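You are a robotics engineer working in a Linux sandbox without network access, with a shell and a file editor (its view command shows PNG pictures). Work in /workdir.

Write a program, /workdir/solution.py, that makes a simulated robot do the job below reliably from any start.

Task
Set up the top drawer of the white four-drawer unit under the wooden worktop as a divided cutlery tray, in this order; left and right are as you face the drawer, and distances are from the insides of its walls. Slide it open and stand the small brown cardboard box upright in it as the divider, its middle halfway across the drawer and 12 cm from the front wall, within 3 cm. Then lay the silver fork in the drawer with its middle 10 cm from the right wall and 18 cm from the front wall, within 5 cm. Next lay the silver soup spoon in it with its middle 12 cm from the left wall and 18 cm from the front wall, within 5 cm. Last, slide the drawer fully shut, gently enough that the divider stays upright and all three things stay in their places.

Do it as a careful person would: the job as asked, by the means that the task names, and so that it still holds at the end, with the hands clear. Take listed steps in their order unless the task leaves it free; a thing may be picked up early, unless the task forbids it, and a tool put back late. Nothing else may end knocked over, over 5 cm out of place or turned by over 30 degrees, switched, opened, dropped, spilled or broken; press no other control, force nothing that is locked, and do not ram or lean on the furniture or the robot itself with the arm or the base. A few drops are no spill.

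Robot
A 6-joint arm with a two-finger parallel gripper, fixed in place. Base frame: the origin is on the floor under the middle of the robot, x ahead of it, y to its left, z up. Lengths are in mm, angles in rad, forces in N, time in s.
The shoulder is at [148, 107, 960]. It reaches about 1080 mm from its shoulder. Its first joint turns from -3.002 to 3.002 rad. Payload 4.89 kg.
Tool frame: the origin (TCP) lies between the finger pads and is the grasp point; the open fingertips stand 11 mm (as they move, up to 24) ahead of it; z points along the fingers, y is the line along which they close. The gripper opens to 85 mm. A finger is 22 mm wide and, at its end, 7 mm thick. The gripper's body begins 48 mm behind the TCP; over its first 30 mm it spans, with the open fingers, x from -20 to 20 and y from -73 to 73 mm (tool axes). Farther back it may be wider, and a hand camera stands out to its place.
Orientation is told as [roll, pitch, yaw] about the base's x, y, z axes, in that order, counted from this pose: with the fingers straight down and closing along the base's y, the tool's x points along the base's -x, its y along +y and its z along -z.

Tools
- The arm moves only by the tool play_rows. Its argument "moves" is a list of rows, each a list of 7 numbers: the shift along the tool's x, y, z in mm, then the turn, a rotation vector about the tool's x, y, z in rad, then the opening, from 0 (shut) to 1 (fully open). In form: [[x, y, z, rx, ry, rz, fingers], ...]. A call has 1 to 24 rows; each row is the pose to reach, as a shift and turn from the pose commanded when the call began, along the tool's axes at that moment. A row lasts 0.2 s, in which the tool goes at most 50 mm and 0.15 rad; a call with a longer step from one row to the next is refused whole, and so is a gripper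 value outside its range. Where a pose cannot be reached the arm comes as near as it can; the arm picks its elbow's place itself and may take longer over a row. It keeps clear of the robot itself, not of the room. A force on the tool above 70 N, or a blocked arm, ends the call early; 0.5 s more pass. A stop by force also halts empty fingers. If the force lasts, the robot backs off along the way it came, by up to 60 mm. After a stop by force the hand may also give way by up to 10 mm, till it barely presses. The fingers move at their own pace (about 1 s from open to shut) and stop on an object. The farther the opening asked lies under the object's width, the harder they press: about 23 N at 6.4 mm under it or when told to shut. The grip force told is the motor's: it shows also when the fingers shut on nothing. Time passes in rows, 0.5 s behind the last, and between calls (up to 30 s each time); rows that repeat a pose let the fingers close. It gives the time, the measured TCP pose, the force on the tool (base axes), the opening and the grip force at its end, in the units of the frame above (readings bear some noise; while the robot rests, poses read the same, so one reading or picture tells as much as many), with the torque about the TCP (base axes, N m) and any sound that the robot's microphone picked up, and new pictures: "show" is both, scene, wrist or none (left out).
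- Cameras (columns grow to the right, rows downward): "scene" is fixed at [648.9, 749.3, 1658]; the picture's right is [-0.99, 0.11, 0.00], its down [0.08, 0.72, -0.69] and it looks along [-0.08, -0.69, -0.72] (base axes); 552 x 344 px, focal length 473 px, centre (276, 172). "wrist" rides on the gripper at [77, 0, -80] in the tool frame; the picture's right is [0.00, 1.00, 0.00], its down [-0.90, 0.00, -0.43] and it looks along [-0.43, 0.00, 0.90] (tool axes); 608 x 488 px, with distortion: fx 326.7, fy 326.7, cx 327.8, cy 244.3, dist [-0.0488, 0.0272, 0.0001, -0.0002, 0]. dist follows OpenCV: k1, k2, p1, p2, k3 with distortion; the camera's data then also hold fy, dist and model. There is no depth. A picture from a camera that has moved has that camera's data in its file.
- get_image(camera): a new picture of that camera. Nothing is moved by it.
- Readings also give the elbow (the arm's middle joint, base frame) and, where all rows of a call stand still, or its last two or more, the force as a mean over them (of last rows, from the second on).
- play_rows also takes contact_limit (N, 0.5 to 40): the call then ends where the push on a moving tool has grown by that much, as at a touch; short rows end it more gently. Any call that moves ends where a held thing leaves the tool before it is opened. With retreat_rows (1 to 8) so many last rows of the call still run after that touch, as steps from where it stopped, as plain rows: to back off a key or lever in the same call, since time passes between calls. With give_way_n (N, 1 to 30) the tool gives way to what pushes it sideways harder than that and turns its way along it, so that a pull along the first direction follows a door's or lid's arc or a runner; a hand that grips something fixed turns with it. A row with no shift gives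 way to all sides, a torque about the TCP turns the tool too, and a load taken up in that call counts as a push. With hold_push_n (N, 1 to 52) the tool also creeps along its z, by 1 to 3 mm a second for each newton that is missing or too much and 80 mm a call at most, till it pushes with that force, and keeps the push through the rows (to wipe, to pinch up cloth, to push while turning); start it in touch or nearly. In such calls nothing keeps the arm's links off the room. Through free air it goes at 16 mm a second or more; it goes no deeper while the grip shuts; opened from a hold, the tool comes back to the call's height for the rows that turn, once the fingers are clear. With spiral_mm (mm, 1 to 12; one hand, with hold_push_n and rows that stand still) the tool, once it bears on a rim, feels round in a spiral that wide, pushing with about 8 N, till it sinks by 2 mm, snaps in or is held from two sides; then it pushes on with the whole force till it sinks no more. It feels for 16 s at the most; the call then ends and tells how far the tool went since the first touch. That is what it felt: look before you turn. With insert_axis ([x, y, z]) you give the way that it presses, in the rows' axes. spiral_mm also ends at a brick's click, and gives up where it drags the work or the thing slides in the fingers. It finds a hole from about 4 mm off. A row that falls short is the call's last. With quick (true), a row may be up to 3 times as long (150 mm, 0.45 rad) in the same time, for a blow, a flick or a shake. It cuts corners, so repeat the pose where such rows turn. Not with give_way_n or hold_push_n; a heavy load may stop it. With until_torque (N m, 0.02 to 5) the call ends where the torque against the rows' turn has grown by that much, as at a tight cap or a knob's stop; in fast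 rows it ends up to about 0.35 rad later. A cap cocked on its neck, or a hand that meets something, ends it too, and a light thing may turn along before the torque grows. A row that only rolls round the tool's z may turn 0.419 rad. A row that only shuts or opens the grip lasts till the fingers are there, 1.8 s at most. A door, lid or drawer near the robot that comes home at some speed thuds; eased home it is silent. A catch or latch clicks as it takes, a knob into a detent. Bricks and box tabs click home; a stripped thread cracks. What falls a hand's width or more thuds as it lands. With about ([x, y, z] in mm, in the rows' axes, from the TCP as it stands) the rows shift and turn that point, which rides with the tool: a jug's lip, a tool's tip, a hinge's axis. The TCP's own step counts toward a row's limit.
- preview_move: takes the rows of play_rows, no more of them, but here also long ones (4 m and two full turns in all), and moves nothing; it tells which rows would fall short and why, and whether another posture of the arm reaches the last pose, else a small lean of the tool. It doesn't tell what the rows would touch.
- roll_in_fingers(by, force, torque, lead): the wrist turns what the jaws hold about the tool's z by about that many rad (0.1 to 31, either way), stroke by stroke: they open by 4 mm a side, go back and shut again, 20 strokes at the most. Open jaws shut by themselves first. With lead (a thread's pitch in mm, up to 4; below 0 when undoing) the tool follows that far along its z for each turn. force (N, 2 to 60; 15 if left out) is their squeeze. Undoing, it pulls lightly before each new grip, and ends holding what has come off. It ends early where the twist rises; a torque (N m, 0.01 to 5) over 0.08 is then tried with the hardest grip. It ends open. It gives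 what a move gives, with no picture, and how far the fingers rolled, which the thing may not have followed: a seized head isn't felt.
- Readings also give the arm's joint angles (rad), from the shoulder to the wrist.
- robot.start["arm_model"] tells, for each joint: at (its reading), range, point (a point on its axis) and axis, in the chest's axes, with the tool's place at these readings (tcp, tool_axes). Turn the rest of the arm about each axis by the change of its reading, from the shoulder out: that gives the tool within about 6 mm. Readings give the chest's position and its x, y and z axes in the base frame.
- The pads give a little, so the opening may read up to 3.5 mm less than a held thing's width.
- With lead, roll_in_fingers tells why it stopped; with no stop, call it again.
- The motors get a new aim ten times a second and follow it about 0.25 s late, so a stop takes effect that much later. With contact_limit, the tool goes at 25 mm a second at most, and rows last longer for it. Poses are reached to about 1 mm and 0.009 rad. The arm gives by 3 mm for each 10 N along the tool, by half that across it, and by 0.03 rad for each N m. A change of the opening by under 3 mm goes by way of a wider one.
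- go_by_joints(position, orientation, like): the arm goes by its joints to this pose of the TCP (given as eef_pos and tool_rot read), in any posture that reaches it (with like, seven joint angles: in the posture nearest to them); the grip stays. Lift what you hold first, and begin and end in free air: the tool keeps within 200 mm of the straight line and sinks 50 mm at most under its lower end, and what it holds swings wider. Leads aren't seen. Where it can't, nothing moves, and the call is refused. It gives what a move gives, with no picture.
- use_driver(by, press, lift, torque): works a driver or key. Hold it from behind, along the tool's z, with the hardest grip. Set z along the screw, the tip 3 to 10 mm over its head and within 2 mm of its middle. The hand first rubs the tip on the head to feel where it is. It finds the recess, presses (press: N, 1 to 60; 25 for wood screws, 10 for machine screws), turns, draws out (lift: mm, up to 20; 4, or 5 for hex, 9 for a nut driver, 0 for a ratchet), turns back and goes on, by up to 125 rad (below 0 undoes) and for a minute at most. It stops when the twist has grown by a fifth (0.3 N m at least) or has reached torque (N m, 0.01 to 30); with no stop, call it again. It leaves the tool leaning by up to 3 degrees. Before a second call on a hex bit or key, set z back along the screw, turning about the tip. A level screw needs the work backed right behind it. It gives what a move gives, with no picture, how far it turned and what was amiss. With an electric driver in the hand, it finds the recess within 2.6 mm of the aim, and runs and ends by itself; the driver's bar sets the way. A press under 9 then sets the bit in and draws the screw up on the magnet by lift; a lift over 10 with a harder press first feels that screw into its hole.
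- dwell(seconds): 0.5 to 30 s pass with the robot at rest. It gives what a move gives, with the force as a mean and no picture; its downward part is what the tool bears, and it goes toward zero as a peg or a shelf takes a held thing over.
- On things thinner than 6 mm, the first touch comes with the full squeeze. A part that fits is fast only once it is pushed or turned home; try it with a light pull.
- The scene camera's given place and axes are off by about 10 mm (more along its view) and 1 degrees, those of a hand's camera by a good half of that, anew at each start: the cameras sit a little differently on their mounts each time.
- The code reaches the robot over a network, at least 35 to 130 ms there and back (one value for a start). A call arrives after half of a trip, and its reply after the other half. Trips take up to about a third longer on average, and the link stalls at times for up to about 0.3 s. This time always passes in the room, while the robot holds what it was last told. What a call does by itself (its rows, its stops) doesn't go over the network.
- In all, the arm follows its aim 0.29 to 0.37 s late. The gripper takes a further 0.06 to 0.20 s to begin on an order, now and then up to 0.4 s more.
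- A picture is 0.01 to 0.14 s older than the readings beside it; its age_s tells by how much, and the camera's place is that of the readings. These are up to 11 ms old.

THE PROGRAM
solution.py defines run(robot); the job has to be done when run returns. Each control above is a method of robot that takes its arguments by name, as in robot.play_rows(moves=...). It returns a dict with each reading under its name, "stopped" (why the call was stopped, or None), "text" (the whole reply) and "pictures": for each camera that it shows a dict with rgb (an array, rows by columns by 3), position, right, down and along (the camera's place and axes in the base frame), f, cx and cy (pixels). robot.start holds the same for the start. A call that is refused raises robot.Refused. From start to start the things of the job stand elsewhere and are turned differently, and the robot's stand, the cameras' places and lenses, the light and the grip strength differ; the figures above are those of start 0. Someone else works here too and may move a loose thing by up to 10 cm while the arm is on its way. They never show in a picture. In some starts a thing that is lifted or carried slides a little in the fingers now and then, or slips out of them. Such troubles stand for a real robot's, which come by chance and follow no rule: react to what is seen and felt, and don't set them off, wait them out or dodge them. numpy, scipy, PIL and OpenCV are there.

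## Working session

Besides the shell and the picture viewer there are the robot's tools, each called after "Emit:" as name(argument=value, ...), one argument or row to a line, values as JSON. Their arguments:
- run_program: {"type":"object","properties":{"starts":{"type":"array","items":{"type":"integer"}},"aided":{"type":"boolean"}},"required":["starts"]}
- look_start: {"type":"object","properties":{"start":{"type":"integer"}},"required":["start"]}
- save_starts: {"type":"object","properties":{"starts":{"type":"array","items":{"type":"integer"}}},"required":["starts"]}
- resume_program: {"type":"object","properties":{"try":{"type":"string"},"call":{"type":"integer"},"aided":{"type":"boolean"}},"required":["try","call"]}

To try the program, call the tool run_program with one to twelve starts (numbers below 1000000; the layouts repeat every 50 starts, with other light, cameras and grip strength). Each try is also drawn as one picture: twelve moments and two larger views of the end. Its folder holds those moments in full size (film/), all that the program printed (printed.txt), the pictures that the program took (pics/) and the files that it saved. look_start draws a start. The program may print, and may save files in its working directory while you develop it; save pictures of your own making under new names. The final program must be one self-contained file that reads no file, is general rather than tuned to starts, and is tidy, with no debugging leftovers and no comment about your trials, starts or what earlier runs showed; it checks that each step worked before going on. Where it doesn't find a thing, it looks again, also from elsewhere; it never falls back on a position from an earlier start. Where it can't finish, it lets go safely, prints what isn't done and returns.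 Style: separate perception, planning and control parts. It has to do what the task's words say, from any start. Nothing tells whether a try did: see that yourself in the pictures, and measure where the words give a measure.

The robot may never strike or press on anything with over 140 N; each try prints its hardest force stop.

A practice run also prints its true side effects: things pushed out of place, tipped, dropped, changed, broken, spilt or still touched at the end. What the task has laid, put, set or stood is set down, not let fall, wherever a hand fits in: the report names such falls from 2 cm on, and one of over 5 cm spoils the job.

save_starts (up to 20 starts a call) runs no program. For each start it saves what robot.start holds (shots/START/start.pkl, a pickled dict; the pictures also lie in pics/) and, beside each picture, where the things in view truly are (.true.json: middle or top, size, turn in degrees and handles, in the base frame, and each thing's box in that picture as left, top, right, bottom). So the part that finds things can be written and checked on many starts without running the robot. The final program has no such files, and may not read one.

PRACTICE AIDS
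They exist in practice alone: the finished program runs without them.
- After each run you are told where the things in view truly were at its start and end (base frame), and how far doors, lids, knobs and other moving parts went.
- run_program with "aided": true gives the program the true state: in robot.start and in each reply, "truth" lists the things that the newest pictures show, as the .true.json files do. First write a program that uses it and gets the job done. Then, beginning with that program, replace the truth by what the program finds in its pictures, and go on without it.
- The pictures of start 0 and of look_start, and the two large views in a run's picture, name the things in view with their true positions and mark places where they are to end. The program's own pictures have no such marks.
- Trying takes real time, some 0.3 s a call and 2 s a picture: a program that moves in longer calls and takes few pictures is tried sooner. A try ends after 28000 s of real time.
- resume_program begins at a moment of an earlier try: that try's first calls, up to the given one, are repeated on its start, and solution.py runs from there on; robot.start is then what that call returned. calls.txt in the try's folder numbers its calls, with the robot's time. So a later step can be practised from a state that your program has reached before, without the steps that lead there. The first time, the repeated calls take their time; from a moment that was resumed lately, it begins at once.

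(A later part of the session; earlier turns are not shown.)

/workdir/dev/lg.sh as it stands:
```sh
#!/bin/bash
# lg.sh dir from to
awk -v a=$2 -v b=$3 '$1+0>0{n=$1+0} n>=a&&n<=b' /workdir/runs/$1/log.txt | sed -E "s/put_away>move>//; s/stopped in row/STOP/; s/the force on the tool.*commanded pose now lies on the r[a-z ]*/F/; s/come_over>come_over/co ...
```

```bash
cd /workdir && python dev/sum.py 016; dev/lg.sh 016_start28 13 34 | grep -v "SEEN\|ERR" | cut -c1-150
```

```text
016_26 [1.0,-1.4,0.0]-0.04 sh20 cpu38 b0 f0 s20 | b(1,0,795,t0) f(3,0,770,t0) s(3,-1,769,t0) | e3
016_27 [0.7,-1.6,0.0]0.02 sh26 cpu47 b0 ! b0 f0 s49s24 ! s0 | b(1,1,795,t0) f(0,-1,770,t0) s(1,-1,769,t17) | e5
016_28 [1.1,-0.0,0.0]-0.15 sh7 cpu17 ! | b(255,-178,946,t0) f(303,91,921,t0) s(313,-363,919,t0) | e4
016_29 [0.4,-0.4,0.0]0.11 sh25 cpu43 b0 f0 s0 ! s0 | b(3,-0,795,t0) f(2,1,770,t0) s(1,-0,769,t0) | e5
016_30 [0.8,-1.2,0.0]0.02 sh36 cpu64 b10r10 ! b0 f30s36 s44s48 s30s12 ! s30 ! s0 ! s10 | b(1,0,795,t0) f(-6,0,770,t0) s(-2,0,769,t17) | e6
016_31 [0.7,-1.0,0.0]0.22 sh20 cpu37 b0 f30s48 s30 | b(0,1,795,t0) f(1,0,770,t0) s(-1,0,769,t0) | e5 b@15:18mm,4d,t0/90
016_32 [1.3,-0.2,0.0]0.08 sh19 cpu33 b20r20 f20 s20 | b(-0,-0,795,t0) f(-1,0,770,t0) s(-3,1,769,t0) | e5
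016_33 [0.7,-0.5,0.0]0.02 sh34 cpu54 b10 ! b10r10 f10 s20 ! s10 ! s10 ! s0 | b(-0,-0,795,t0) f(-2,0,770,t0) s(-2,0,769,t0) | e4
016_34 [0.8,-1.6,0.0]-0.05 sh19 cpu33 b0 f10 s20 | b(-2,0,795,t0) f(-0,-0,770,t0) s(2,-2,769,t13) | e4
016_35 [1.6,-1.7,0.0]0.17 sh21 cpu42 b30 ! b22r10 f20 s30s60 | b(1,1,795,t0) f(2,0,770,t0) s(5,-12,769,t17) | e5
016_36 [0.7,-1.6,0.0]0.08 sh23 cpu44 b0 f20s24 s10 ! s0 | b(0,-0,795,t0) f(2,-1,770,t0) s(0,-0,769,t17) | e8
016_37 [0.4,-0.9,0.0]0.37 sh20 cpu40 b0 f0 s0 | b(2,-1,795,t0) f(2,1,770,t0) s(1,-0,769,t0) | e3
13 36.8 open>travel 13  pos -52.0 60.1 813.5 F -0.4 0.8 -1.2 w 44.0 ff 0.0  
14 40.1 open>stroke 13 3.0 pos 2.7 29.2 795.0 F -0.5 0.3 0.4 w 44.0 ff 0.2  
15 41.8 open>stroke 1  pos 2.2 29.3 794.5 F -2.2 0.6 -1.8 w 11.9 ff 34.8  
16 45.0 open>stroke 12  pos -131.2 29.2 794.7 F 2.8 2.0 0.1 w 11.9 ff 34.3  
17 46.5 open 1  pos -131.8 28.5 795.9 F 0.1 0.1 -0.4 w 44.0 ff 0.1  
18 48.1 open 5  pos -181.3 58.8 812.1 F -0.7 -0.5 0.5 w 44.0 ff 0.0  
19 53.9 open>travel 21  pos -87.6 -0.1 922.6 F -0.6 -0.6 -0.1 w 50.0 ff 0.1  
20 57.3 open>stroke 13 3.0 pos -84.3 0.8 861.4 F 0.3 0.4 -0.6 w 50.0 ff 0.1  
21 59.0 open>stroke 1  pos -84.6 0.6 861.7 F -3.4 -0.1 1.2 w 18.2 ff 34.7  
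22 63.7 open>stroke 20  pos -319.6 0.3 861.4 F 2.9 -2.9 2.1 w 18.2 ff 35.6  
23 65.4 open 1  pos -319.6 0.3 861.4 F 0.4 -0.3 0.1 w 49.7 ff 0.0  
24 67.1 open 5  pos -320.6 0.8 921.2 F 0.0 -0.5 0.0 w 49.7 ff 0.1  
25 69.6 open_drawer>look_into_drawer>shots_from>face>travel 7  pos -183.9 36.4 1103.0 F 0.7 0.8 0.2 w 85.0 ff 0.1  
26 shot 6 wrist open_drawer>look_into_drawer>shots_from stock 111.3 -177.7 946.0 -90 0 fork 219.0 -32.4 921.0 179 0 soup  229.5 -260.4 919.0 122 0
27 72.7 open>travel 7  pos -284.8 -0.8 924.5 F 0.4 0.0 -0.1 w 50.5 ff 0.0  
28 75.2 open>stroke 13 3.0 pos -281.6 -1.0 886.7 F 0.5 -1.2 1.1 w 50.5 ff 0.1 STOP 10: F
29 76.1 open 1  pos -281.8 -0.9 886.8 F 0.4 -0.2 1.4 w 50.5 ff 0.1  
30 77.8 open 5  pos -282.9 -0.1 946.6 F -0.3 -0.1 -0.2 w 50.5 ff 0.0  
31 81.1 let_go 13 8 pos -281.8 -1.5 1005.8 F -0.7 -0.0 0.4 w 50.5 ff 0.1  
  PRINT Stopped: something is in the way of the drawers grip. Not done: opening the drawer standing the box in it laying the fork in it laying the spo
32 83.2 open>travel 3  pos -284.0 1.6 924.5 F 0.0 -0.7 0.3 w 50.5 ff 0.1  
33 85.8 open>stroke 13 3.0 pos -284.1 0.7 887.1 F 0.5 0.2 0.8 w 50.5 ff 0.4 STOP 10: F
34 86.7 open 1  pos -284.1 0.7 887.1 F 0.7 -0.4 1.0 w 50.5 ff 0.0  
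```

```bash
cd /workdir; wc -l src/*.py; cat build.sh
```

```text
  208 src/a_head.py
  140 src/b_view.py
  102 src/c_furniture.py
  293 src/d_things.py
  361 src/e_plan.py
   81 src/f_hand.py
  300 src/g_job.py
 1485 total
#!/bin/bash
# ./build.sh dev | drop | reopen | final
cd /workdir
cat src/[a-z]_*.py > solution.py
[ $1 = final ] || (cat dev/hook.py; echo "MODE = '$1'") >> solution.py
python -m py_compile solution.py && wc -l solution.py
```

```bash
cd /workdir; cat src/a_head.py src/b_view.py src/c_furniture.py
```

```text
"""Set up the top drawer as a divided cutlery tray.

Lengths are in mm, angles in rad unless a name says degrees. Places are given in the kitchen frame, which is found
from the pictures: its origin is on the floor under the middle of the shut drawer's handle, x points into the
furniture, y to the left as one faces it, z up.
"""
from contextlib import suppress
from dataclasses import dataclass, field, replace
from itertools import combinations, product

import cv2
import numpy as np
from scipy.optimize import least_squares, minimize
from scipy.spatial.transform import Rotation

# ----------------------------------------------------------------------------------------------------------------
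# Sizes of the furniture, the things and the hand
# ----------------------------------------------------------------------------------------------------------------

WORKTOP_Z, WORKTOP_THICKNESS, WORKTOP_EDGE_X, WORKTOP_END_Y = 910.0, 40.0, -2.0, 288.0
SINK_X, SINK_Y, KETTLE_X, KETTLE_Y = 90.0, -380.0, 330.0, 10.0
HANDLE_Z, HANDLE_LENGTH, HANDLE_THICKNESS = 796.0, 220.0, 12.0
PANEL_X, PANEL_THICKNESS, PANEL_TOP_Z, PANEL_WIDTH = 47.3, 18.0, 866.0, 532.0
FRONT_WALL_X, INNER_WIDTH, WALL_THICKNESS, RIM_Z, FLOOR_Z = 67.5, 446.0, 12.0, 837.0, 760.0

HANDOVER_PULL, WORKING_PULL, FULL_PULL, DRAWER_APPROACH, DRAWER_PLAY = 135.0, 370.0, 460.0, 60.0, 32.0
HOVER, CARRY_Z, STEEPEST_LEAN = 100.0, WORKTOP_Z + 45, np.radians(55)

FULL_OPENING, FINGER_WIDTH, FINGER_THICKNESS = 85.0, 22.0, 7.0
CAMERA_PLACE, CAMERA_TILT = np.array([77.0, 0.0, -80.0]), 0.446
FINGERS_DOWN = np.diag([-1.0, 1.0, -1.0])

X, Y, UP = np.eye(3)

# Looks at the worktop: the spot looked at, the viewing direction and the roll of the wrist.
SURVEY = [(130, -170, (0.1, 0.35, -1), 0.0), (90, 90, (0, 0, -1), 1.6), (110, -40, (0.5, 0, -1), -0.3),
          (150, -130, (0, -0.3, -1), -1.6), (90, 120, (0.3, 0.3, -1), 0.6), (90, 0, (0, 0, -1), -2.4),
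          (60, -100, (0.3, -0.3, -1), 2.2)]


@dataclass(frozen=True)
class Kind:
    """One of the things to put away: its size, and its place counted from the front wall and the drawer's middle."""
    name: str
    size: tuple
    from_front: float
    to_left: float
    tolerance: float


BOX = Kind("box", (88.0, 24.0, 72.0), 120.0, 0.0, 30.0)
FORK = Kind("fork", (195.0, 25.0, 22.0), 180.0, 100.0 - INNER_WIDTH / 2, 50.0)
SPOON = Kind("spoon", (177.0, 45.0, 18.0), 180.0, INNER_WIDTH / 2 - 120.0, 50.0)
KINDS, NECK_WIDTH = (BOX, FORK, SPOON), 9.0


class Trouble(Exception):
    """A step could not be done."""


# ----------------------------------------------------------------------------------------------------------------
# Geometry
# ----------------------------------------------------------------------------------------------------------------

def length(vectors):
    return np.linalg.norm(vectors, axis=-1)


def unit(vectors):
    return vectors / length(vectors)[..., None]


def flat(vectors):
    return np.asarray(vectors, float) * [1, 1, 0]


def heading(angle):
    return np.stack([np.cos(angle), np.sin(angle), np.zeros_like(angle)], -1)


def bearing(vectors):
    return np.arctan2(vectors[..., 1], vectors[..., 0])


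def wrap(angle, period=2 * np.pi):
    return (angle + period / 2) % period - period / 2


def turn(vectors):
    return Rotation.from_rotvec(vectors).as_matrix()


def about(axis, angles):
    return turn(np.multiply.outer(angles, axis))


def turn_vector(matrices):
    return Rotation.from_matrix(matrices).as_rotvec()


def inverse(matrices):
    return np.swapaxes(matrices, -1, -2)


def apply(matrices, vectors):
    return np.einsum("...ij,...j->...i", matrices, vectors)


def choices(*values):
    """Every combination of the values, as one array for each."""
    return np.array(list(product(*values)), float).T


def both_ways(*degrees):
    return np.radians([0, *degrees, *(-np.array(degrees))])


def grid(first, second, step):
    """The points of a map: two (direction, from, to) spans, sampled at the given step."""
    (a, *span_a), (b, *span_b) = first, second
    return np.arange(*span_a, step)[:, None, None] * a + np.arange(*span_b, step)[None, :, None] * b


class Frame:
    """A level frame, placed in the robot's base frame."""

    def __init__(self, origin=np.zeros(3), angle=0.0):
        self.origin, self.angle, self.axes = origin, angle, about(UP, angle)

    def local(self, points):
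        return (np.asarray(points) - self.origin) @ self.axes

    def moved(self, shift, angle=0.0):
        return Frame(self.origin + self.axes @ shift, self.angle + angle)


@dataclass
class Block:
    """A cuboid; its axes are the columns of a matrix."""
    centre: np.ndarray
    size: np.ndarray
    axes: np.ndarray = field(default_factory=lambda: np.eye(3))

    @classmethod
    def spanning(cls, *spans):
        return cls(np.mean(spans, 1), np.ptp(spans, axis=1))

    def distance(self, points):
        return length(np.maximum(np.abs((points - self.centre) @ self.axes) - self.size / 2, 0))

    def corners(self):
        return self.centre + (choices(*[(-0.5, 0.5)] * 3).T * self.size) @ self.axes.T


@dataclass
class Thing:
    """A thing as it lies. Its axes run along its length (towards a piece of cutlery's head), width and height."""
    kind: Kind
    centre: np.ndarray
    axes: np.ndarray
    sure: bool = True   # of which way up it is

    @property
    def height(self):
        return np.abs(self.axes[2]) @ self.kind.size

    @property
    def level(self):
        return self.centre[2] - self.height / 2

    @property
    def on_end(self):
        return abs(self.axes[2, 0]) > 0.5

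    @property
    def lengthwise(self):
        """The longer of its level axes."""
        return self.axes[:, 2 if self.on_end else 0]

    @property
    def bearing(self):
        return bearing(self.lengthwise)

    @property
    def width(self):
        """How wide it is between the fingers."""
        if self.kind is BOX:
            return np.abs(np.cross(UP, self.lengthwise) @ self.axes) @ self.kind.size
        return NECK_WIDTH

    def twins(self):
        """The four poses in which a box fills the same space."""
        return [replace(self, axes=self.axes @ turn(np.pi * axis)) for axis in (0 * X, X, Y, UP)]

    def gap_to(self, other):
        """How far it lies from another sighting of it, with a degree of turn counted as a mm."""
        angle = wrap(self.bearing - other.bearing, np.pi)
        return max(length(self.centre - other.centre), abs(np.degrees(angle)))

    def blocks(self, margin=0.0):
        """Its rough shape, grown sideways by a margin."""
        size, grown = np.array(self.kind.size), 2 * margin * (np.abs(self.axes[2]) < 0.5)
        if self.kind is BOX:
            return [Block(self.centre, size + grown, self.axes)]
        return [Block(self.centre, np.array([size[0], NECK_WIDTH, size[2]]) + grown, self.axes),
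                Block(self.centre + self.axes[:, 0] * size[0] * 0.34, size * [0.32, 1, 1] + grown, self.axes)]


# ----------------------------------------------------------------------------------------------------------------
# Perception: cameras
# ----------------------------------------------------------------------------------------------------------------

def finger_reach(opening):
    """How far the fingertips stand ahead of the TCP."""
    return np.interp(opening, [0, 25, 45, 65, FULL_OPENING], [24.0, 24.0, 21.6, 17.4, 11.0])


class View:
    """A picture with its camera, placed in a frame. The mount is a correction (shift, turn) of the camera's pose."""

    def __init__(self, picture, frame, mount=np.zeros(6)):
        self.rgb = np.ascontiguousarray(picture["rgb"], np.uint8)
        given = frame.axes.T @ np.stack([picture["right"], picture["down"], picture["along"]], 1)
        self.position = frame.local(picture["position"]) + given @ mount[:3]
        self.axes = given @ turn(mount[3:])
        self.focal = np.array([picture["f"], picture.get("fy", picture["f"])])
        self.centre = np.array([picture["cx"], picture["cy"]]) - 0.5
        self.distortion = np.array(picture.get("dist", np.zeros(5)), float)
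        self.free = np.ones(self.rgb.shape[:2], np.uint8)

    def hide_fingers(self, pos, rot, opening):
        """Mark the pixels that the hand itself covers."""
        inner, tip = opening / 2, finger_reach(opening)
        parts = [([-13, 13], [inner - 2, inner + 12], [-35, tip + 2]),
                 ([-13, 13], [inner, inner + 20], [-35, tip - 16]),
                 ([-21, 21], [inner - 3, inner + 32], [-50, tip - 42]),
                 ([-21, 21], [0, 80], [-60, -47])]
        for part, side in product(parts, (1, -1)):
            corners = pos + (np.array(list(product(*part))) * [1, side, 1]) @ rot.T
            cv2.fillConvexPoly(self.free, cv2.convexHull(self.project(corners).round().astype(np.int32)), 0)

    def distort(self, xy):
        k1, k2, p1, p2, k3 = self.distortion
        x, y = xy[..., 0], xy[..., 1]
        r2 = x * x + y * y
        gain = 1 + r2 * (k1 + r2 * (k2 + r2 * k3))
        return np.stack([x * gain + 2 * p1 * x * y + p2 * (r2 + 2 * x * x),
                         y * gain + 2 * p2 * x * y + p1 * (r2 + 2 * y * y)], -1)

    def project(self, points):
        local = (np.asarray(points) - self.position) @ self.axes
        ideal = np.clip(local[..., :2] / np.maximum(local[..., 2:], 1e-3), -2.5, 2.5)
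        return self.distort(ideal) * self.focal + self.centre

    def on_level(self, pixels, height):
        """Where the rays through these pixels meet a level plane."""
        seen = (np.asarray(pixels, float) - self.centre) / self.focal
        ideal = seen.copy()
        for _ in range(8):
            ideal += seen - self.distort(ideal)
        rays = np.concatenate([ideal, np.ones_like(ideal[..., :1])], -1) @ self.axes.T
        return self.position + rays * (height - self.position[2]) / np.minimum(rays[..., 2:], -1e-3)

    def sample(self, points):
        """The colours at a map of points, and which of these points are in sight."""
        pixels = self.project(points).astype(np.float32)
        colours = cv2.remap(self.rgb, pixels, None, cv2.INTER_LINEAR, borderMode=cv2.BORDER_REPLICATE)
        return colours.astype(np.float32), cv2.remap(self.free, pixels, None, cv2.INTER_NEAREST) > 0


def warmth(rgb):
    """Near zero for white, grey and steel; high for wood and brown card."""
    rgb = np.asarray(rgb, np.float32)
    return (rgb[..., 0] - rgb[..., 2]) / (rgb.sum(-1) + 30)


def wood_mask(rgb, seen):
    """The bright, warm parts of a picture or map, whatever its colour cast."""
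    rgb = cv2.GaussianBlur(np.asarray(rgb, np.float32), (0, 0), 1.2)
    warm, lit = warmth(rgb), seen & (rgb[..., 0] > 70)
    if not lit.any():
        return lit
    return lit & (warm > np.percentile(warm[lit], 93) - 0.11)


def peak_offset(before, peak, after):
    """Where a parabola through three samples has its top, counted from the middle one."""
    return 0.5 * (before - after) / min(before - 2 * peak + after, -1e-9)


def match_grain(first, second, patch=18, search=26, spacing=20):
    """Pairs of map cells at which two (grain, usable) maps show the same piece of wood."""
    (grain_a, usable_a), (grain_b, usable_b) = first, second
    rim, pairs = patch + search, []
    for row, col in product(*(range(rim, size - rim, spacing) for size in grain_a.shape)):
        if not (usable_a[row, col] and usable_b[row, col]):
            continue
        scores = cv2.matchTemplate(grain_b[row - rim:row + rim + 1, col - rim:col + rim + 1],
                                   grain_a[row - patch:row + patch + 1, col - patch:col + patch + 1],
                                   cv2.TM_CCOEFF_NORMED)
        i, j = np.unravel_index(scores.argmax(), scores.shape)
        if scores[i, j] > 0.6 and 0 < min(i, j) and max(i, j) < 2 * search:
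            pairs.append([(row, col), (row + i - search + peak_offset(*scores[i - 1:i + 2, j]),
                                       col + j - search + peak_offset(*scores[i, j - 1:j + 2]))])
    return np.array(pairs).reshape(-1, 2, 2)


def calibrate_mount(shots, frame):
    """The correction of the hand camera's pose under which the worktop's grain coincides in all shots, or None."""
    points = grid((X, -60, 480), (Y, -450, 330), 1.0) + WORKTOP_Z * UP
    views, maps, matches = [shot.view(frame) for shot in shots], [], []
    for view in views:
        rgb, seen = view.sample(points)
        light = np.log(rgb[..., 1] + 10)
        usable = cv2.erode(wood_mask(rgb, seen).astype(np.uint8), np.ones((31, 31), np.uint8), borderValue=0)
        maps.append((cv2.GaussianBlur(light, (0, 0), 0.8) - cv2.GaussianBlur(light, (0, 0), 5), usable))
    for i, j in product(range(len(views)), repeat=2):
        cells = match_grain(maps[i], maps[j]) if i < j else []
        if len(cells) >= 6:
            places = points[0, 0] + cells @ [X, Y]
            matches.append((i, views[i].project(places[:, 0]), j, views[j].project(places[:, 1])))
    if len(matches) < 3:
        return None

    def gaps(mount):
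        fixed = [View(shot.picture, frame, mount) for shot in shots]
        apart = [(fixed[i].on_level(a, WORKTOP_Z) - fixed[j].on_level(b, WORKTOP_Z))[:, :2] for i, a, j, b in matches]
        return np.r_[np.concatenate(apart).ravel(), mount / spread]

    spread = np.repeat([10.0, 0.02], 3)
    fit = least_squares(gaps, np.zeros(6), loss="soft_l1", f_scale=0.5, x_scale=spread)
    return fit.x if np.median(np.abs(fit.fun)) < 1.2 else None


@dataclass
class Shot:
    """A picture of the hand camera, with the tool's pose (base frame) and opening at the time."""
    picture: dict
    pos: np.ndarray
    rot: np.ndarray
    opening: float

    def view(self, frame, mount=np.zeros(6)):
        view = View(self.picture, frame, mount)
        view.hide_fingers(frame.local(self.pos), frame.axes.T @ self.rot, self.opening)
        return view


# ----------------------------------------------------------------------------------------------------------------
# Perception: furniture
# ----------------------------------------------------------------------------------------------------------------

def worktop_plan(step):
    """A map of points around the drawer unit at the worktop's level, and which of them are wood."""
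    points = grid((X, -250, 400), (Y, -850, 500), step) + WORKTOP_Z * UP
    x, y = points[..., 0], points[..., 1]
    wood = (x > WORKTOP_EDGE_X - WORKTOP_THICKNESS / 2) & (y < WORKTOP_END_Y) & ((x < SINK_X) | (y > SINK_Y))
    return points, wood.astype(np.float32)


def find_worktop(picture):
    """A rough kitchen frame: the one in which a picture from afar best agrees with the worktop's plan, or None."""
    def warm_map(frame, points):
        rgb, seen = View(picture, frame).sample(points)
        return np.clip(warmth(rgb), *limits) * seen, seen.astype(np.float32)

    def agreement(warm, seen, wood):
        def total(first, second):
            return cv2.matchTemplate(first, second, cv2.TM_CCORR)
        everywhere = np.ones_like(wood)
        count = total(seen, everywhere) + 1
        share, mean = total(seen, wood) / count, total(warm, everywhere) / count
        spread = (share * (1 - share) + 0.01) * (total(warm * warm, everywhere) / count - mean ** 2 + 1e-4)
        return (total(warm, wood) / count - share * mean) / np.sqrt(spread) * (count > 0.4 * wood.size)

    limits = np.percentile(warmth(picture["rgb"]), [20, 93]).astype(np.float32)
    points, wood = worktop_plan(20.0)
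    room, best = grid((X, 0, 1700), (Y, -1800, 1500), 20.0) + WORKTOP_Z * UP, (0.0, None)
    for angle in np.radians(np.arange(0, 360, 2)):
        scores = agreement(*warm_map(Frame(angle=angle), room), wood)
        cell = np.unravel_index(scores.argmax(), scores.shape)
        if scores[cell] > best[0]:
            best = scores[cell], Frame(angle=angle).moved(room[cell] - points[0, 0])
    if best[0] < 0.6:
        return None
    points, wood = worktop_plan(5.0)

    def placed(change):
        return best[1].moved(flat(change), change[2] / 500)

    fit = minimize(lambda change: -agreement(*warm_map(placed(change), points), wood)[0, 0], np.zeros(3),
                   method="Nelder-Mead", options={"initial_simplex": np.r_[np.eye(3) * 15, [[0, 0, 0]]], "xatol": 1})
    return placed(fit.x)


def edge_points(view):
    """Points on the worktop's front edge, where the picture turns warm."""
    level = WORKTOP_Z - WORKTOP_THICKNESS * (view.position[0] < WORKTOP_EDGE_X)
    strip = grid((Y, -450, 220), (X, -100, 100), 1.0)[::5] + level * UP
    rgb, seen = view.sample(strip)
    rise = np.gradient(cv2.GaussianBlur(warmth(rgb), (0, 0), 1.5), axis=1)
    rise *= cv2.erode(seen.astype(np.uint8), np.ones((1, 31), np.uint8), borderValue=0)
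    return strip[np.arange(len(strip)), rise.argmax(1)][rise.max(1) > 0.01]


def square_to_edge(views, frame):
    """The frame turned and shifted onto the line that most points of the worktop's front edge lie on, or None."""
    x, y, _ = np.concatenate([edge_points(view) for view in views]).T
    slopes, offsets = np.arange(-0.08, 0.08, 0.003), np.arange(-150, 150, 3.0)
    counts = np.array([np.histogram(x - slope * y, offsets)[0] for slope in slopes])
    row, cell = np.unravel_index(counts.argmax(), counts.shape)
    slope, offset = slopes[row], offsets[cell] + 1.5
    for band in (5, 4, 3):
        near = np.abs(x - offset - slope * y) < band
        if near.sum() < 20:
            return None
        slope, offset = np.polyfit(y[near], x[near], 1)
    return frame.moved((offset - WORKTOP_EDGE_X) * X, -np.arctan(slope))


def stripe_shift(view, lines, across, width, sign):
    """How far beside these lines their bright (sign 1) or dark (sign -1) stripes are seen, or None."""
    shifts, flank, contrasts = np.arange(-100, 101), int(width / 2 + 3), []
    for start, end in lines:
        rgb, seen = view.sample(np.linspace(start, end, 60)[:, None] + np.outer(shifts, across))
        light = np.ma.median(np.ma.array(sign * np.log(rgb.mean(-1) + 10), mask=~seen), axis=0).filled(np.nan)
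        steps = [np.roll(light, side * (flank - 4)) - np.roll(light, side * flank) for side in (1, -1)]
        contrasts.append(np.nan_to_num(np.minimum(*steps))[flank:-flank])
    contrast = np.sqrt(np.prod(np.maximum(contrasts, 0), axis=0) ** (2 / len(lines)))
    if contrast.max() < 0.1:
        return None
    return shifts[flank:-flank][contrast.argmax()]


def find_drawer_front(view):
    """How far to the left the shut drawer's middle is, from the seams beside its front, or None."""
    seams = [([PANEL_X - PANEL_THICKNESS / 2, y, 620], [PANEL_X - PANEL_THICKNESS / 2, y, PANEL_TOP_Z - 16])
             for y in (PANEL_WIDTH / 2 + 2, -PANEL_WIDTH / 2 - 2)]
    return stripe_shift(view, seams, Y, 3, -1)


def measure_pull(view, pulled):
    """How far the drawer is pulled out, from its front panel's top edge and the rims of its sides, or None."""
    rims = [([FRONT_WALL_X - pulled, y, RIM_Z], [WORKTOP_EDGE_X - 20, y, RIM_Z])
            for y in np.array([1, -1]) * (INNER_WIDTH + WALL_THICKNESS) / 2]
    edge = [[PANEL_X - pulled, y, PANEL_TOP_Z] for y in (INNER_WIDTH / 2, -INNER_WIDTH / 2)]
    aside, inward = stripe_shift(view, rims, Y, WALL_THICKNESS, 1), stripe_shift(view, [edge], X, PANEL_THICKNESS, 1)
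    return None if aside is None or inward is None or abs(aside) > 8 else pulled - inward
```

```bash
cd /workdir; cat src/g_job.py
```

```text
# ----------------------------------------------------------------------------------------------------------------
# Control: the job
# ----------------------------------------------------------------------------------------------------------------

class Job:
    """The steps of the job. Each checks that it worked, and raises Trouble where it can't be done."""

    def __init__(self, robot):
        self.start, self.hand, self.kitchen = robot.start, Hand(robot), Kitchen()
        self.mount, self.planner = np.zeros(6), None
        self.laid, self.setbacks, self.confirmed = (), 0, None

    def use_frame(self, frame):
        self.hand.frame, self.planner = frame, Planner(Arm(self.start, frame), self.kitchen)

    def travel(self, pos, rot, load=()):
        path = self.planner.route(self.hand.joints, pos, rot, max(self.hand.width, self.hand.opening), load)
        self.hand.follow(path, 22.0 if load else 35.0)

    def face(self, target, distance, direction, roll=None):
        self.hand.opening = FULL_OPENING
        self.travel(*self.planner.viewpoint(self.hand.joints, np.array(target), distance, np.array(direction), roll))

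    def shots_from(self, looks):
        """A shot for each of these looks in turn; those that the arm can't take up are passed over."""
        for look in looks:
            try:
                self.face(*look)
            except Trouble:
                continue
            yield self.hand.shot()

    def view_of(self, shot):
        return shot.view(self.hand.frame, self.mount)

    def notice(self, shot, half_hidden=None):
        """Note the things that a shot shows, and give them."""
        seen = find_things(self.view_of(shot), self.kitchen, half_hidden)
        self.kitchen.things.update(seen)
        return seen

    # Looking round

    def look_round(self):
        self.use_frame(self.find_furniture())
        shots = self.survey()
        self.find_drawer()
        seen = {kind for shot in shots for kind in self.notice(shot)}
        self.find([kind for kind in KINDS if kind not in seen])
        self.kitchen.surveyed = True

    def find_furniture(self):
        for rise in (0, 80, 80):
            self.hand.line(self.hand.pos + rise * UP)
            frame = find_worktop(self.hand.picture("scene")) or find_worktop(self.hand.picture("wrist"))
            if frame:
                return frame
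        raise Trouble("the worktop wasn't found")

    def survey(self):
        """Look at the worktop from several sides, to true up the hand camera and the frame. Gives the shots."""
        shots, rough = [], self.hand.frame
        for shot in self.shots_from(([x, y, WORKTOP_Z], 340, *aim) for x, y, *aim in SURVEY):
            shots.append(shot)
            mount = calibrate_mount(shots, rough) if len(shots) >= 4 else None
            frame = None if mount is None else square_to_edge([each.view(rough, mount) for each in shots], rough)
            if frame:
                self.mount = mount
                self.use_frame(frame)
                return shots
        raise Trouble("the worktop couldn't be measured")

    def find_drawer(self):
        for shot in self.shots_from((HANDLE_Z * UP, distance, X - slope * UP)
                                    for distance, slope in ((280, 0.45), (350, 0.6), (330, 0.3), (420, 0.8))):
            middle = find_drawer_front(self.view_of(shot))
            if middle is not None:
                return self.use_frame(self.hand.frame.moved(middle * Y))
        raise Trouble("the drawer wasn't found")

    def find(self, kinds):
        """See these things afresh. One that isn't found may lie far back in the drawer, so that is pulled out more."""
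        missing = list(kinds)
        while missing:
            seen = self.search(missing[0])
            if not seen and self.kitchen.pulled:
                self.shift_drawer()
                seen = self.search(missing[0])
            if not seen:
                raise Trouble(f"the {missing[0].name} wasn't found")
            missing = [kind for kind in missing if kind not in seen]
        self.inspect_box()

    def inspect_box(self):
        """Look at the box's broad faces for as long as it isn't plain which way up it is."""
        box = self.kitchen.things[BOX]
        shots = self.shots_from((box.centre, distance, side * (flat(box.axes[:, 1]) + 0.3 * box.lengthwise) - UP)
                                for distance in (260, 340) for side in (0.9, -0.9))
        while not self.kitchen.things[BOX].sure and (shot := next(shots, None)):
            self.notice(shot)

    def search(self, kind):
        """Look for a thing where it should be, then over the drawer and the worktop, from one side after another.

        Gives all that the first picture with it shows, or None.
        """
        last, looks = self.kitchen.things.get(kind), []
        spots = [(150, -190, WORKTOP_Z), (300, -250, WORKTOP_Z), (150, 80, WORKTOP_Z)]
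        if self.kitchen.pulled:
            spots.insert(0, (FRONT_WALL_X + 190 - self.kitchen.pulled, 0, FLOOR_Z))
        for side in np.roll([0 * X, 0.5 * X, 0.5 * Y, -0.5 * Y], -max(self.setbacks - 1, 0), axis=0):
            looks += [(last.centre, 280, side - UP)] if last else []
            looks += [(spot, 360, side - UP) for spot in spots]
        for count, shot in enumerate(self.shots_from(looks)):
            seen = self.notice(shot, half_hidden=kind if count >= 5 else None)
            if kind in seen:
                return seen
        return None

    # The drawer

    def open_drawer(self):
        for _ in range(2):
            self.slide_drawer(WORKING_PULL)
            self.look_into_drawer()
            if abs(self.kitchen.pulled - WORKING_PULL) < 12:
                return
        raise Trouble("the drawer didn't stay open")

    def shift_drawer(self):
        """Pull the drawer out as far as it can be, or else bring it back from there."""
        with suppress(Trouble):
            self.slide_drawer(self.planner.longest_pull() if self.kitchen.pulled < WORKING_PULL + 15 else WORKING_PULL)
        self.look_into_drawer()

    def shut_drawer(self):
        self.look_into_drawer()
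        self.slide_drawer(0.0)
        self.face(HANDLE_Z * UP, 280, X - 0.45 * UP)

    def look_into_drawer(self):
        middle = [FRONT_WALL_X - 60 - self.kitchen.pulled / 2, 0, FLOOR_Z]
        for shot in self.shots_from((middle, distance, slope * X - UP, roll) for distance, slope, roll in
                                    ((450, 0.1, None), (500, 0.0, 1.6), (500, 0.3, -1.6), (520, 0.3, 0.0))):
            pulled = measure_pull(self.view_of(shot), self.kitchen.pulled)
            if pulled is not None:
                self.kitchen.pulled = pulled
                return
        raise Trouble("the open drawer wasn't seen")

    def slide_drawer(self, goal):
        for _ in range(5):
            pos, rot, width, pulled = self.planner.drawer_stroke(goal)
            self.hand.opening = width + DRAWER_PLAY
            self.travel(pos - DRAWER_APPROACH * rot[:, 2], rot)
            try:
                self.stroke(pos, rot, width, pulled)
            finally:
                self.hand.grip(width + DRAWER_PLAY)
                self.hand.line(self.hand.pos - DRAWER_APPROACH * rot[:, 2], step=12)
            if abs(self.kitchen.pulled - goal) < 8:
                return
        raise Trouble("the drawer didn't go all the way")

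    def stroke(self, pos, rot, width, pulled):
        """Take hold of the drawer and slide it; the last of the way home goes by feel."""
        hand, kitchen = self.hand, self.kitchen
        if hand.feel(pos, rot):
            raise Trouble("something is in the way of the drawer's grip")
        hand.grip(0)
        if abs(hand.width - width) > 4:
            raise Trouble("the fingers didn't get hold of the drawer")
        home = hand.pos + kitchen.pulled * X
        try:
            hand.line(home - max(pulled, 20) * X, step=12)
            if pulled == 0 and not hand.feel(home + 15 * X, force=9, step=2):
                raise Trouble("the drawer's stop wasn't felt")
        finally:
            kitchen.slide_to(max(0.0, home[0] - hand.pos[0]))
        if abs(hand.width - width) > 4:
            raise Trouble("the drawer slipped from the fingers")

    # The things

    def put_away(self, last):
        """Work on the first thing that is astray, till all up to this one have been set down in their places."""
        things, self.setbacks = self.kitchen.things, 0
        for _ in range(16):
            astray = [kind for kind in KINDS[:KINDS.index(last) + 1]
                      if kind not in self.laid or not self.kitchen.in_place(things[kind])]
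            if not astray:
                return
            self.have_a_go(things[astray[0]])
        raise Trouble(f"the {astray[0].name} couldn't be brought to its place")

    def have_a_go(self, thing):
        """Move a thing, then look where it went and whether those before it are still in their places."""
        kind = thing.kind
        self.laid = KINDS[:KINDS.index(kind)]
        try:
            self.move(thing)
            self.laid += (kind,)
        except Trouble as trouble:
            print(f"The {kind.name} needs another go: {trouble}.")
            self.setbacks += 1
            self.let_go()
        self.find([kind, *self.laid])
        self.confirmed = kind if self.kitchen.things[kind].gap_to(thing) < 8 else None
        if not self.confirmed:
            self.planner.failed_grips.clear()

    def move(self, thing):
        plan = self.planner.next_move(self.hand.joints, thing)
        if plan is None:
            self.planner.failed_grips.clear()
            self.shift_drawer()
            raise Trouble("there was no way to take hold of it")
        pick, place, goal = plan
        self.planner.failed_grips.append(pick)
        self.hand.opening = pick.opening
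        self.travel(pick.above(HOVER), pick.rot)
        self.take(thing, pick, wary=self.confirmed is not thing.kind)
        self.carry(pick, place, goal)
        self.set_down(place, replace(goal, sure=thing.sure))

    def take(self, thing, pick, wary):
        """Come down on a thing and lift it. If wary, see before and after coming down that it is still there."""
        hand = self.hand
        for height in (HOVER, 0 if thing.kind is BOX else 8):
            if hand.feel(pick.above(height), pick.rot):
                raise Trouble("the hand met something on its way down")
            if wary and has_moved(self.view_of(hand.shot()), thing, self.kitchen):
                raise Trouble("it is no longer where it was")
        if thing.kind is not BOX:
            growth = fingertip_depth(pick.rot, 0) - fingertip_depth(pick.rot, pick.opening)
            hand.feel(pick.pos - (growth + 6) * UP, pick.rot, force=2.5, step=2)
            height = hand.pos[2] + growth + 1
            if height > pick.pos[2] + 6:
                raise Trouble("the fingers came down on something")
            hand.line(flat(pick.pos) + height * UP, pick.rot)
        hand.grip(0)
        self.check_held(pick)
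        hand.line(pick.above(CARRY_Z - thing.level), step=10)
        self.check_held(pick)

    def check_held(self, grip):
        """Check the fingers' opening. Cutlery may also be held by the flat of its neck, which is thin."""
        if not (1.0 if grip.width == NECK_WIDTH else grip.width - 5) < self.hand.width < grip.width + 5:
            raise Trouble("it isn't properly in the fingers")

    def carry(self, pick, place, goal):
        load, last_seen = pick.load(goal.kind), self.kitchen.things.pop(goal.kind)
        try:
            for pos, rot in self.planner.carrying_poses(self.hand.pos, pick, place, goal):
                self.travel(pos, rot, load)
                self.check_held(pick)
        finally:
            self.kitchen.things[goal.kind] = last_seen

    def set_down(self, place, goal):
        """Lower the held thing till it rests, and let go of it."""
        hand, self.kitchen.things[goal.kind] = self.hand, goal
        if not hand.feel(place.above(10), place.rot):
            hand.feel(place.pos - 12 * UP, place.rot, force=2.5, step=2)
        self.check_held(place)
        if hand.pos[2] > place.pos[2] + 4:
            hand.feel(place.pos - 12 * UP, place.rot, force=7, step=2)
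        if hand.pos[2] > place.pos[2] + 18:
            raise Trouble("it came to rest too high")
        hand.grip(place.opening)
        hand.line(place.above(HOVER), step=15)

    def let_go(self):
        """Set down whatever may still be in the fingers, and lift the hand clear."""
        hand = self.hand
        if hand.opening == 0 and hand.width > 0.6:
            hand.feel(flat(hand.pos) + FLOOR_Z * UP, force=4)
        if hand.opening == 0:
            hand.grip(min(hand.width + 24, FULL_OPENING))
        if hand.pos[2] < CARRY_Z + 60:
            hand.feel(hand.pos + 60 * way_out(hand.rot), force=8)


def run(robot):
    job = Job(robot)
    steps = [("finding the drawer and the things", job.look_round),
             ("opening the drawer", job.open_drawer),
             ("standing the box in it", lambda: job.put_away(BOX)),
             ("laying the fork in it", lambda: job.put_away(FORK)),
             ("laying the spoon in it", lambda: job.put_away(SPOON)),
             ("shutting the drawer", job.shut_drawer)]
    for done, (_, step) in enumerate(steps):
        try:
            step()
        except Trouble as trouble:
            with suppress(Trouble):
                job.let_go()
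            print(f"Stopped: {trouble}. Not done: {', '.join(name for name, _ in steps[done:])}.")
            return
    print("The cutlery tray is set up and the drawer is shut.")
```

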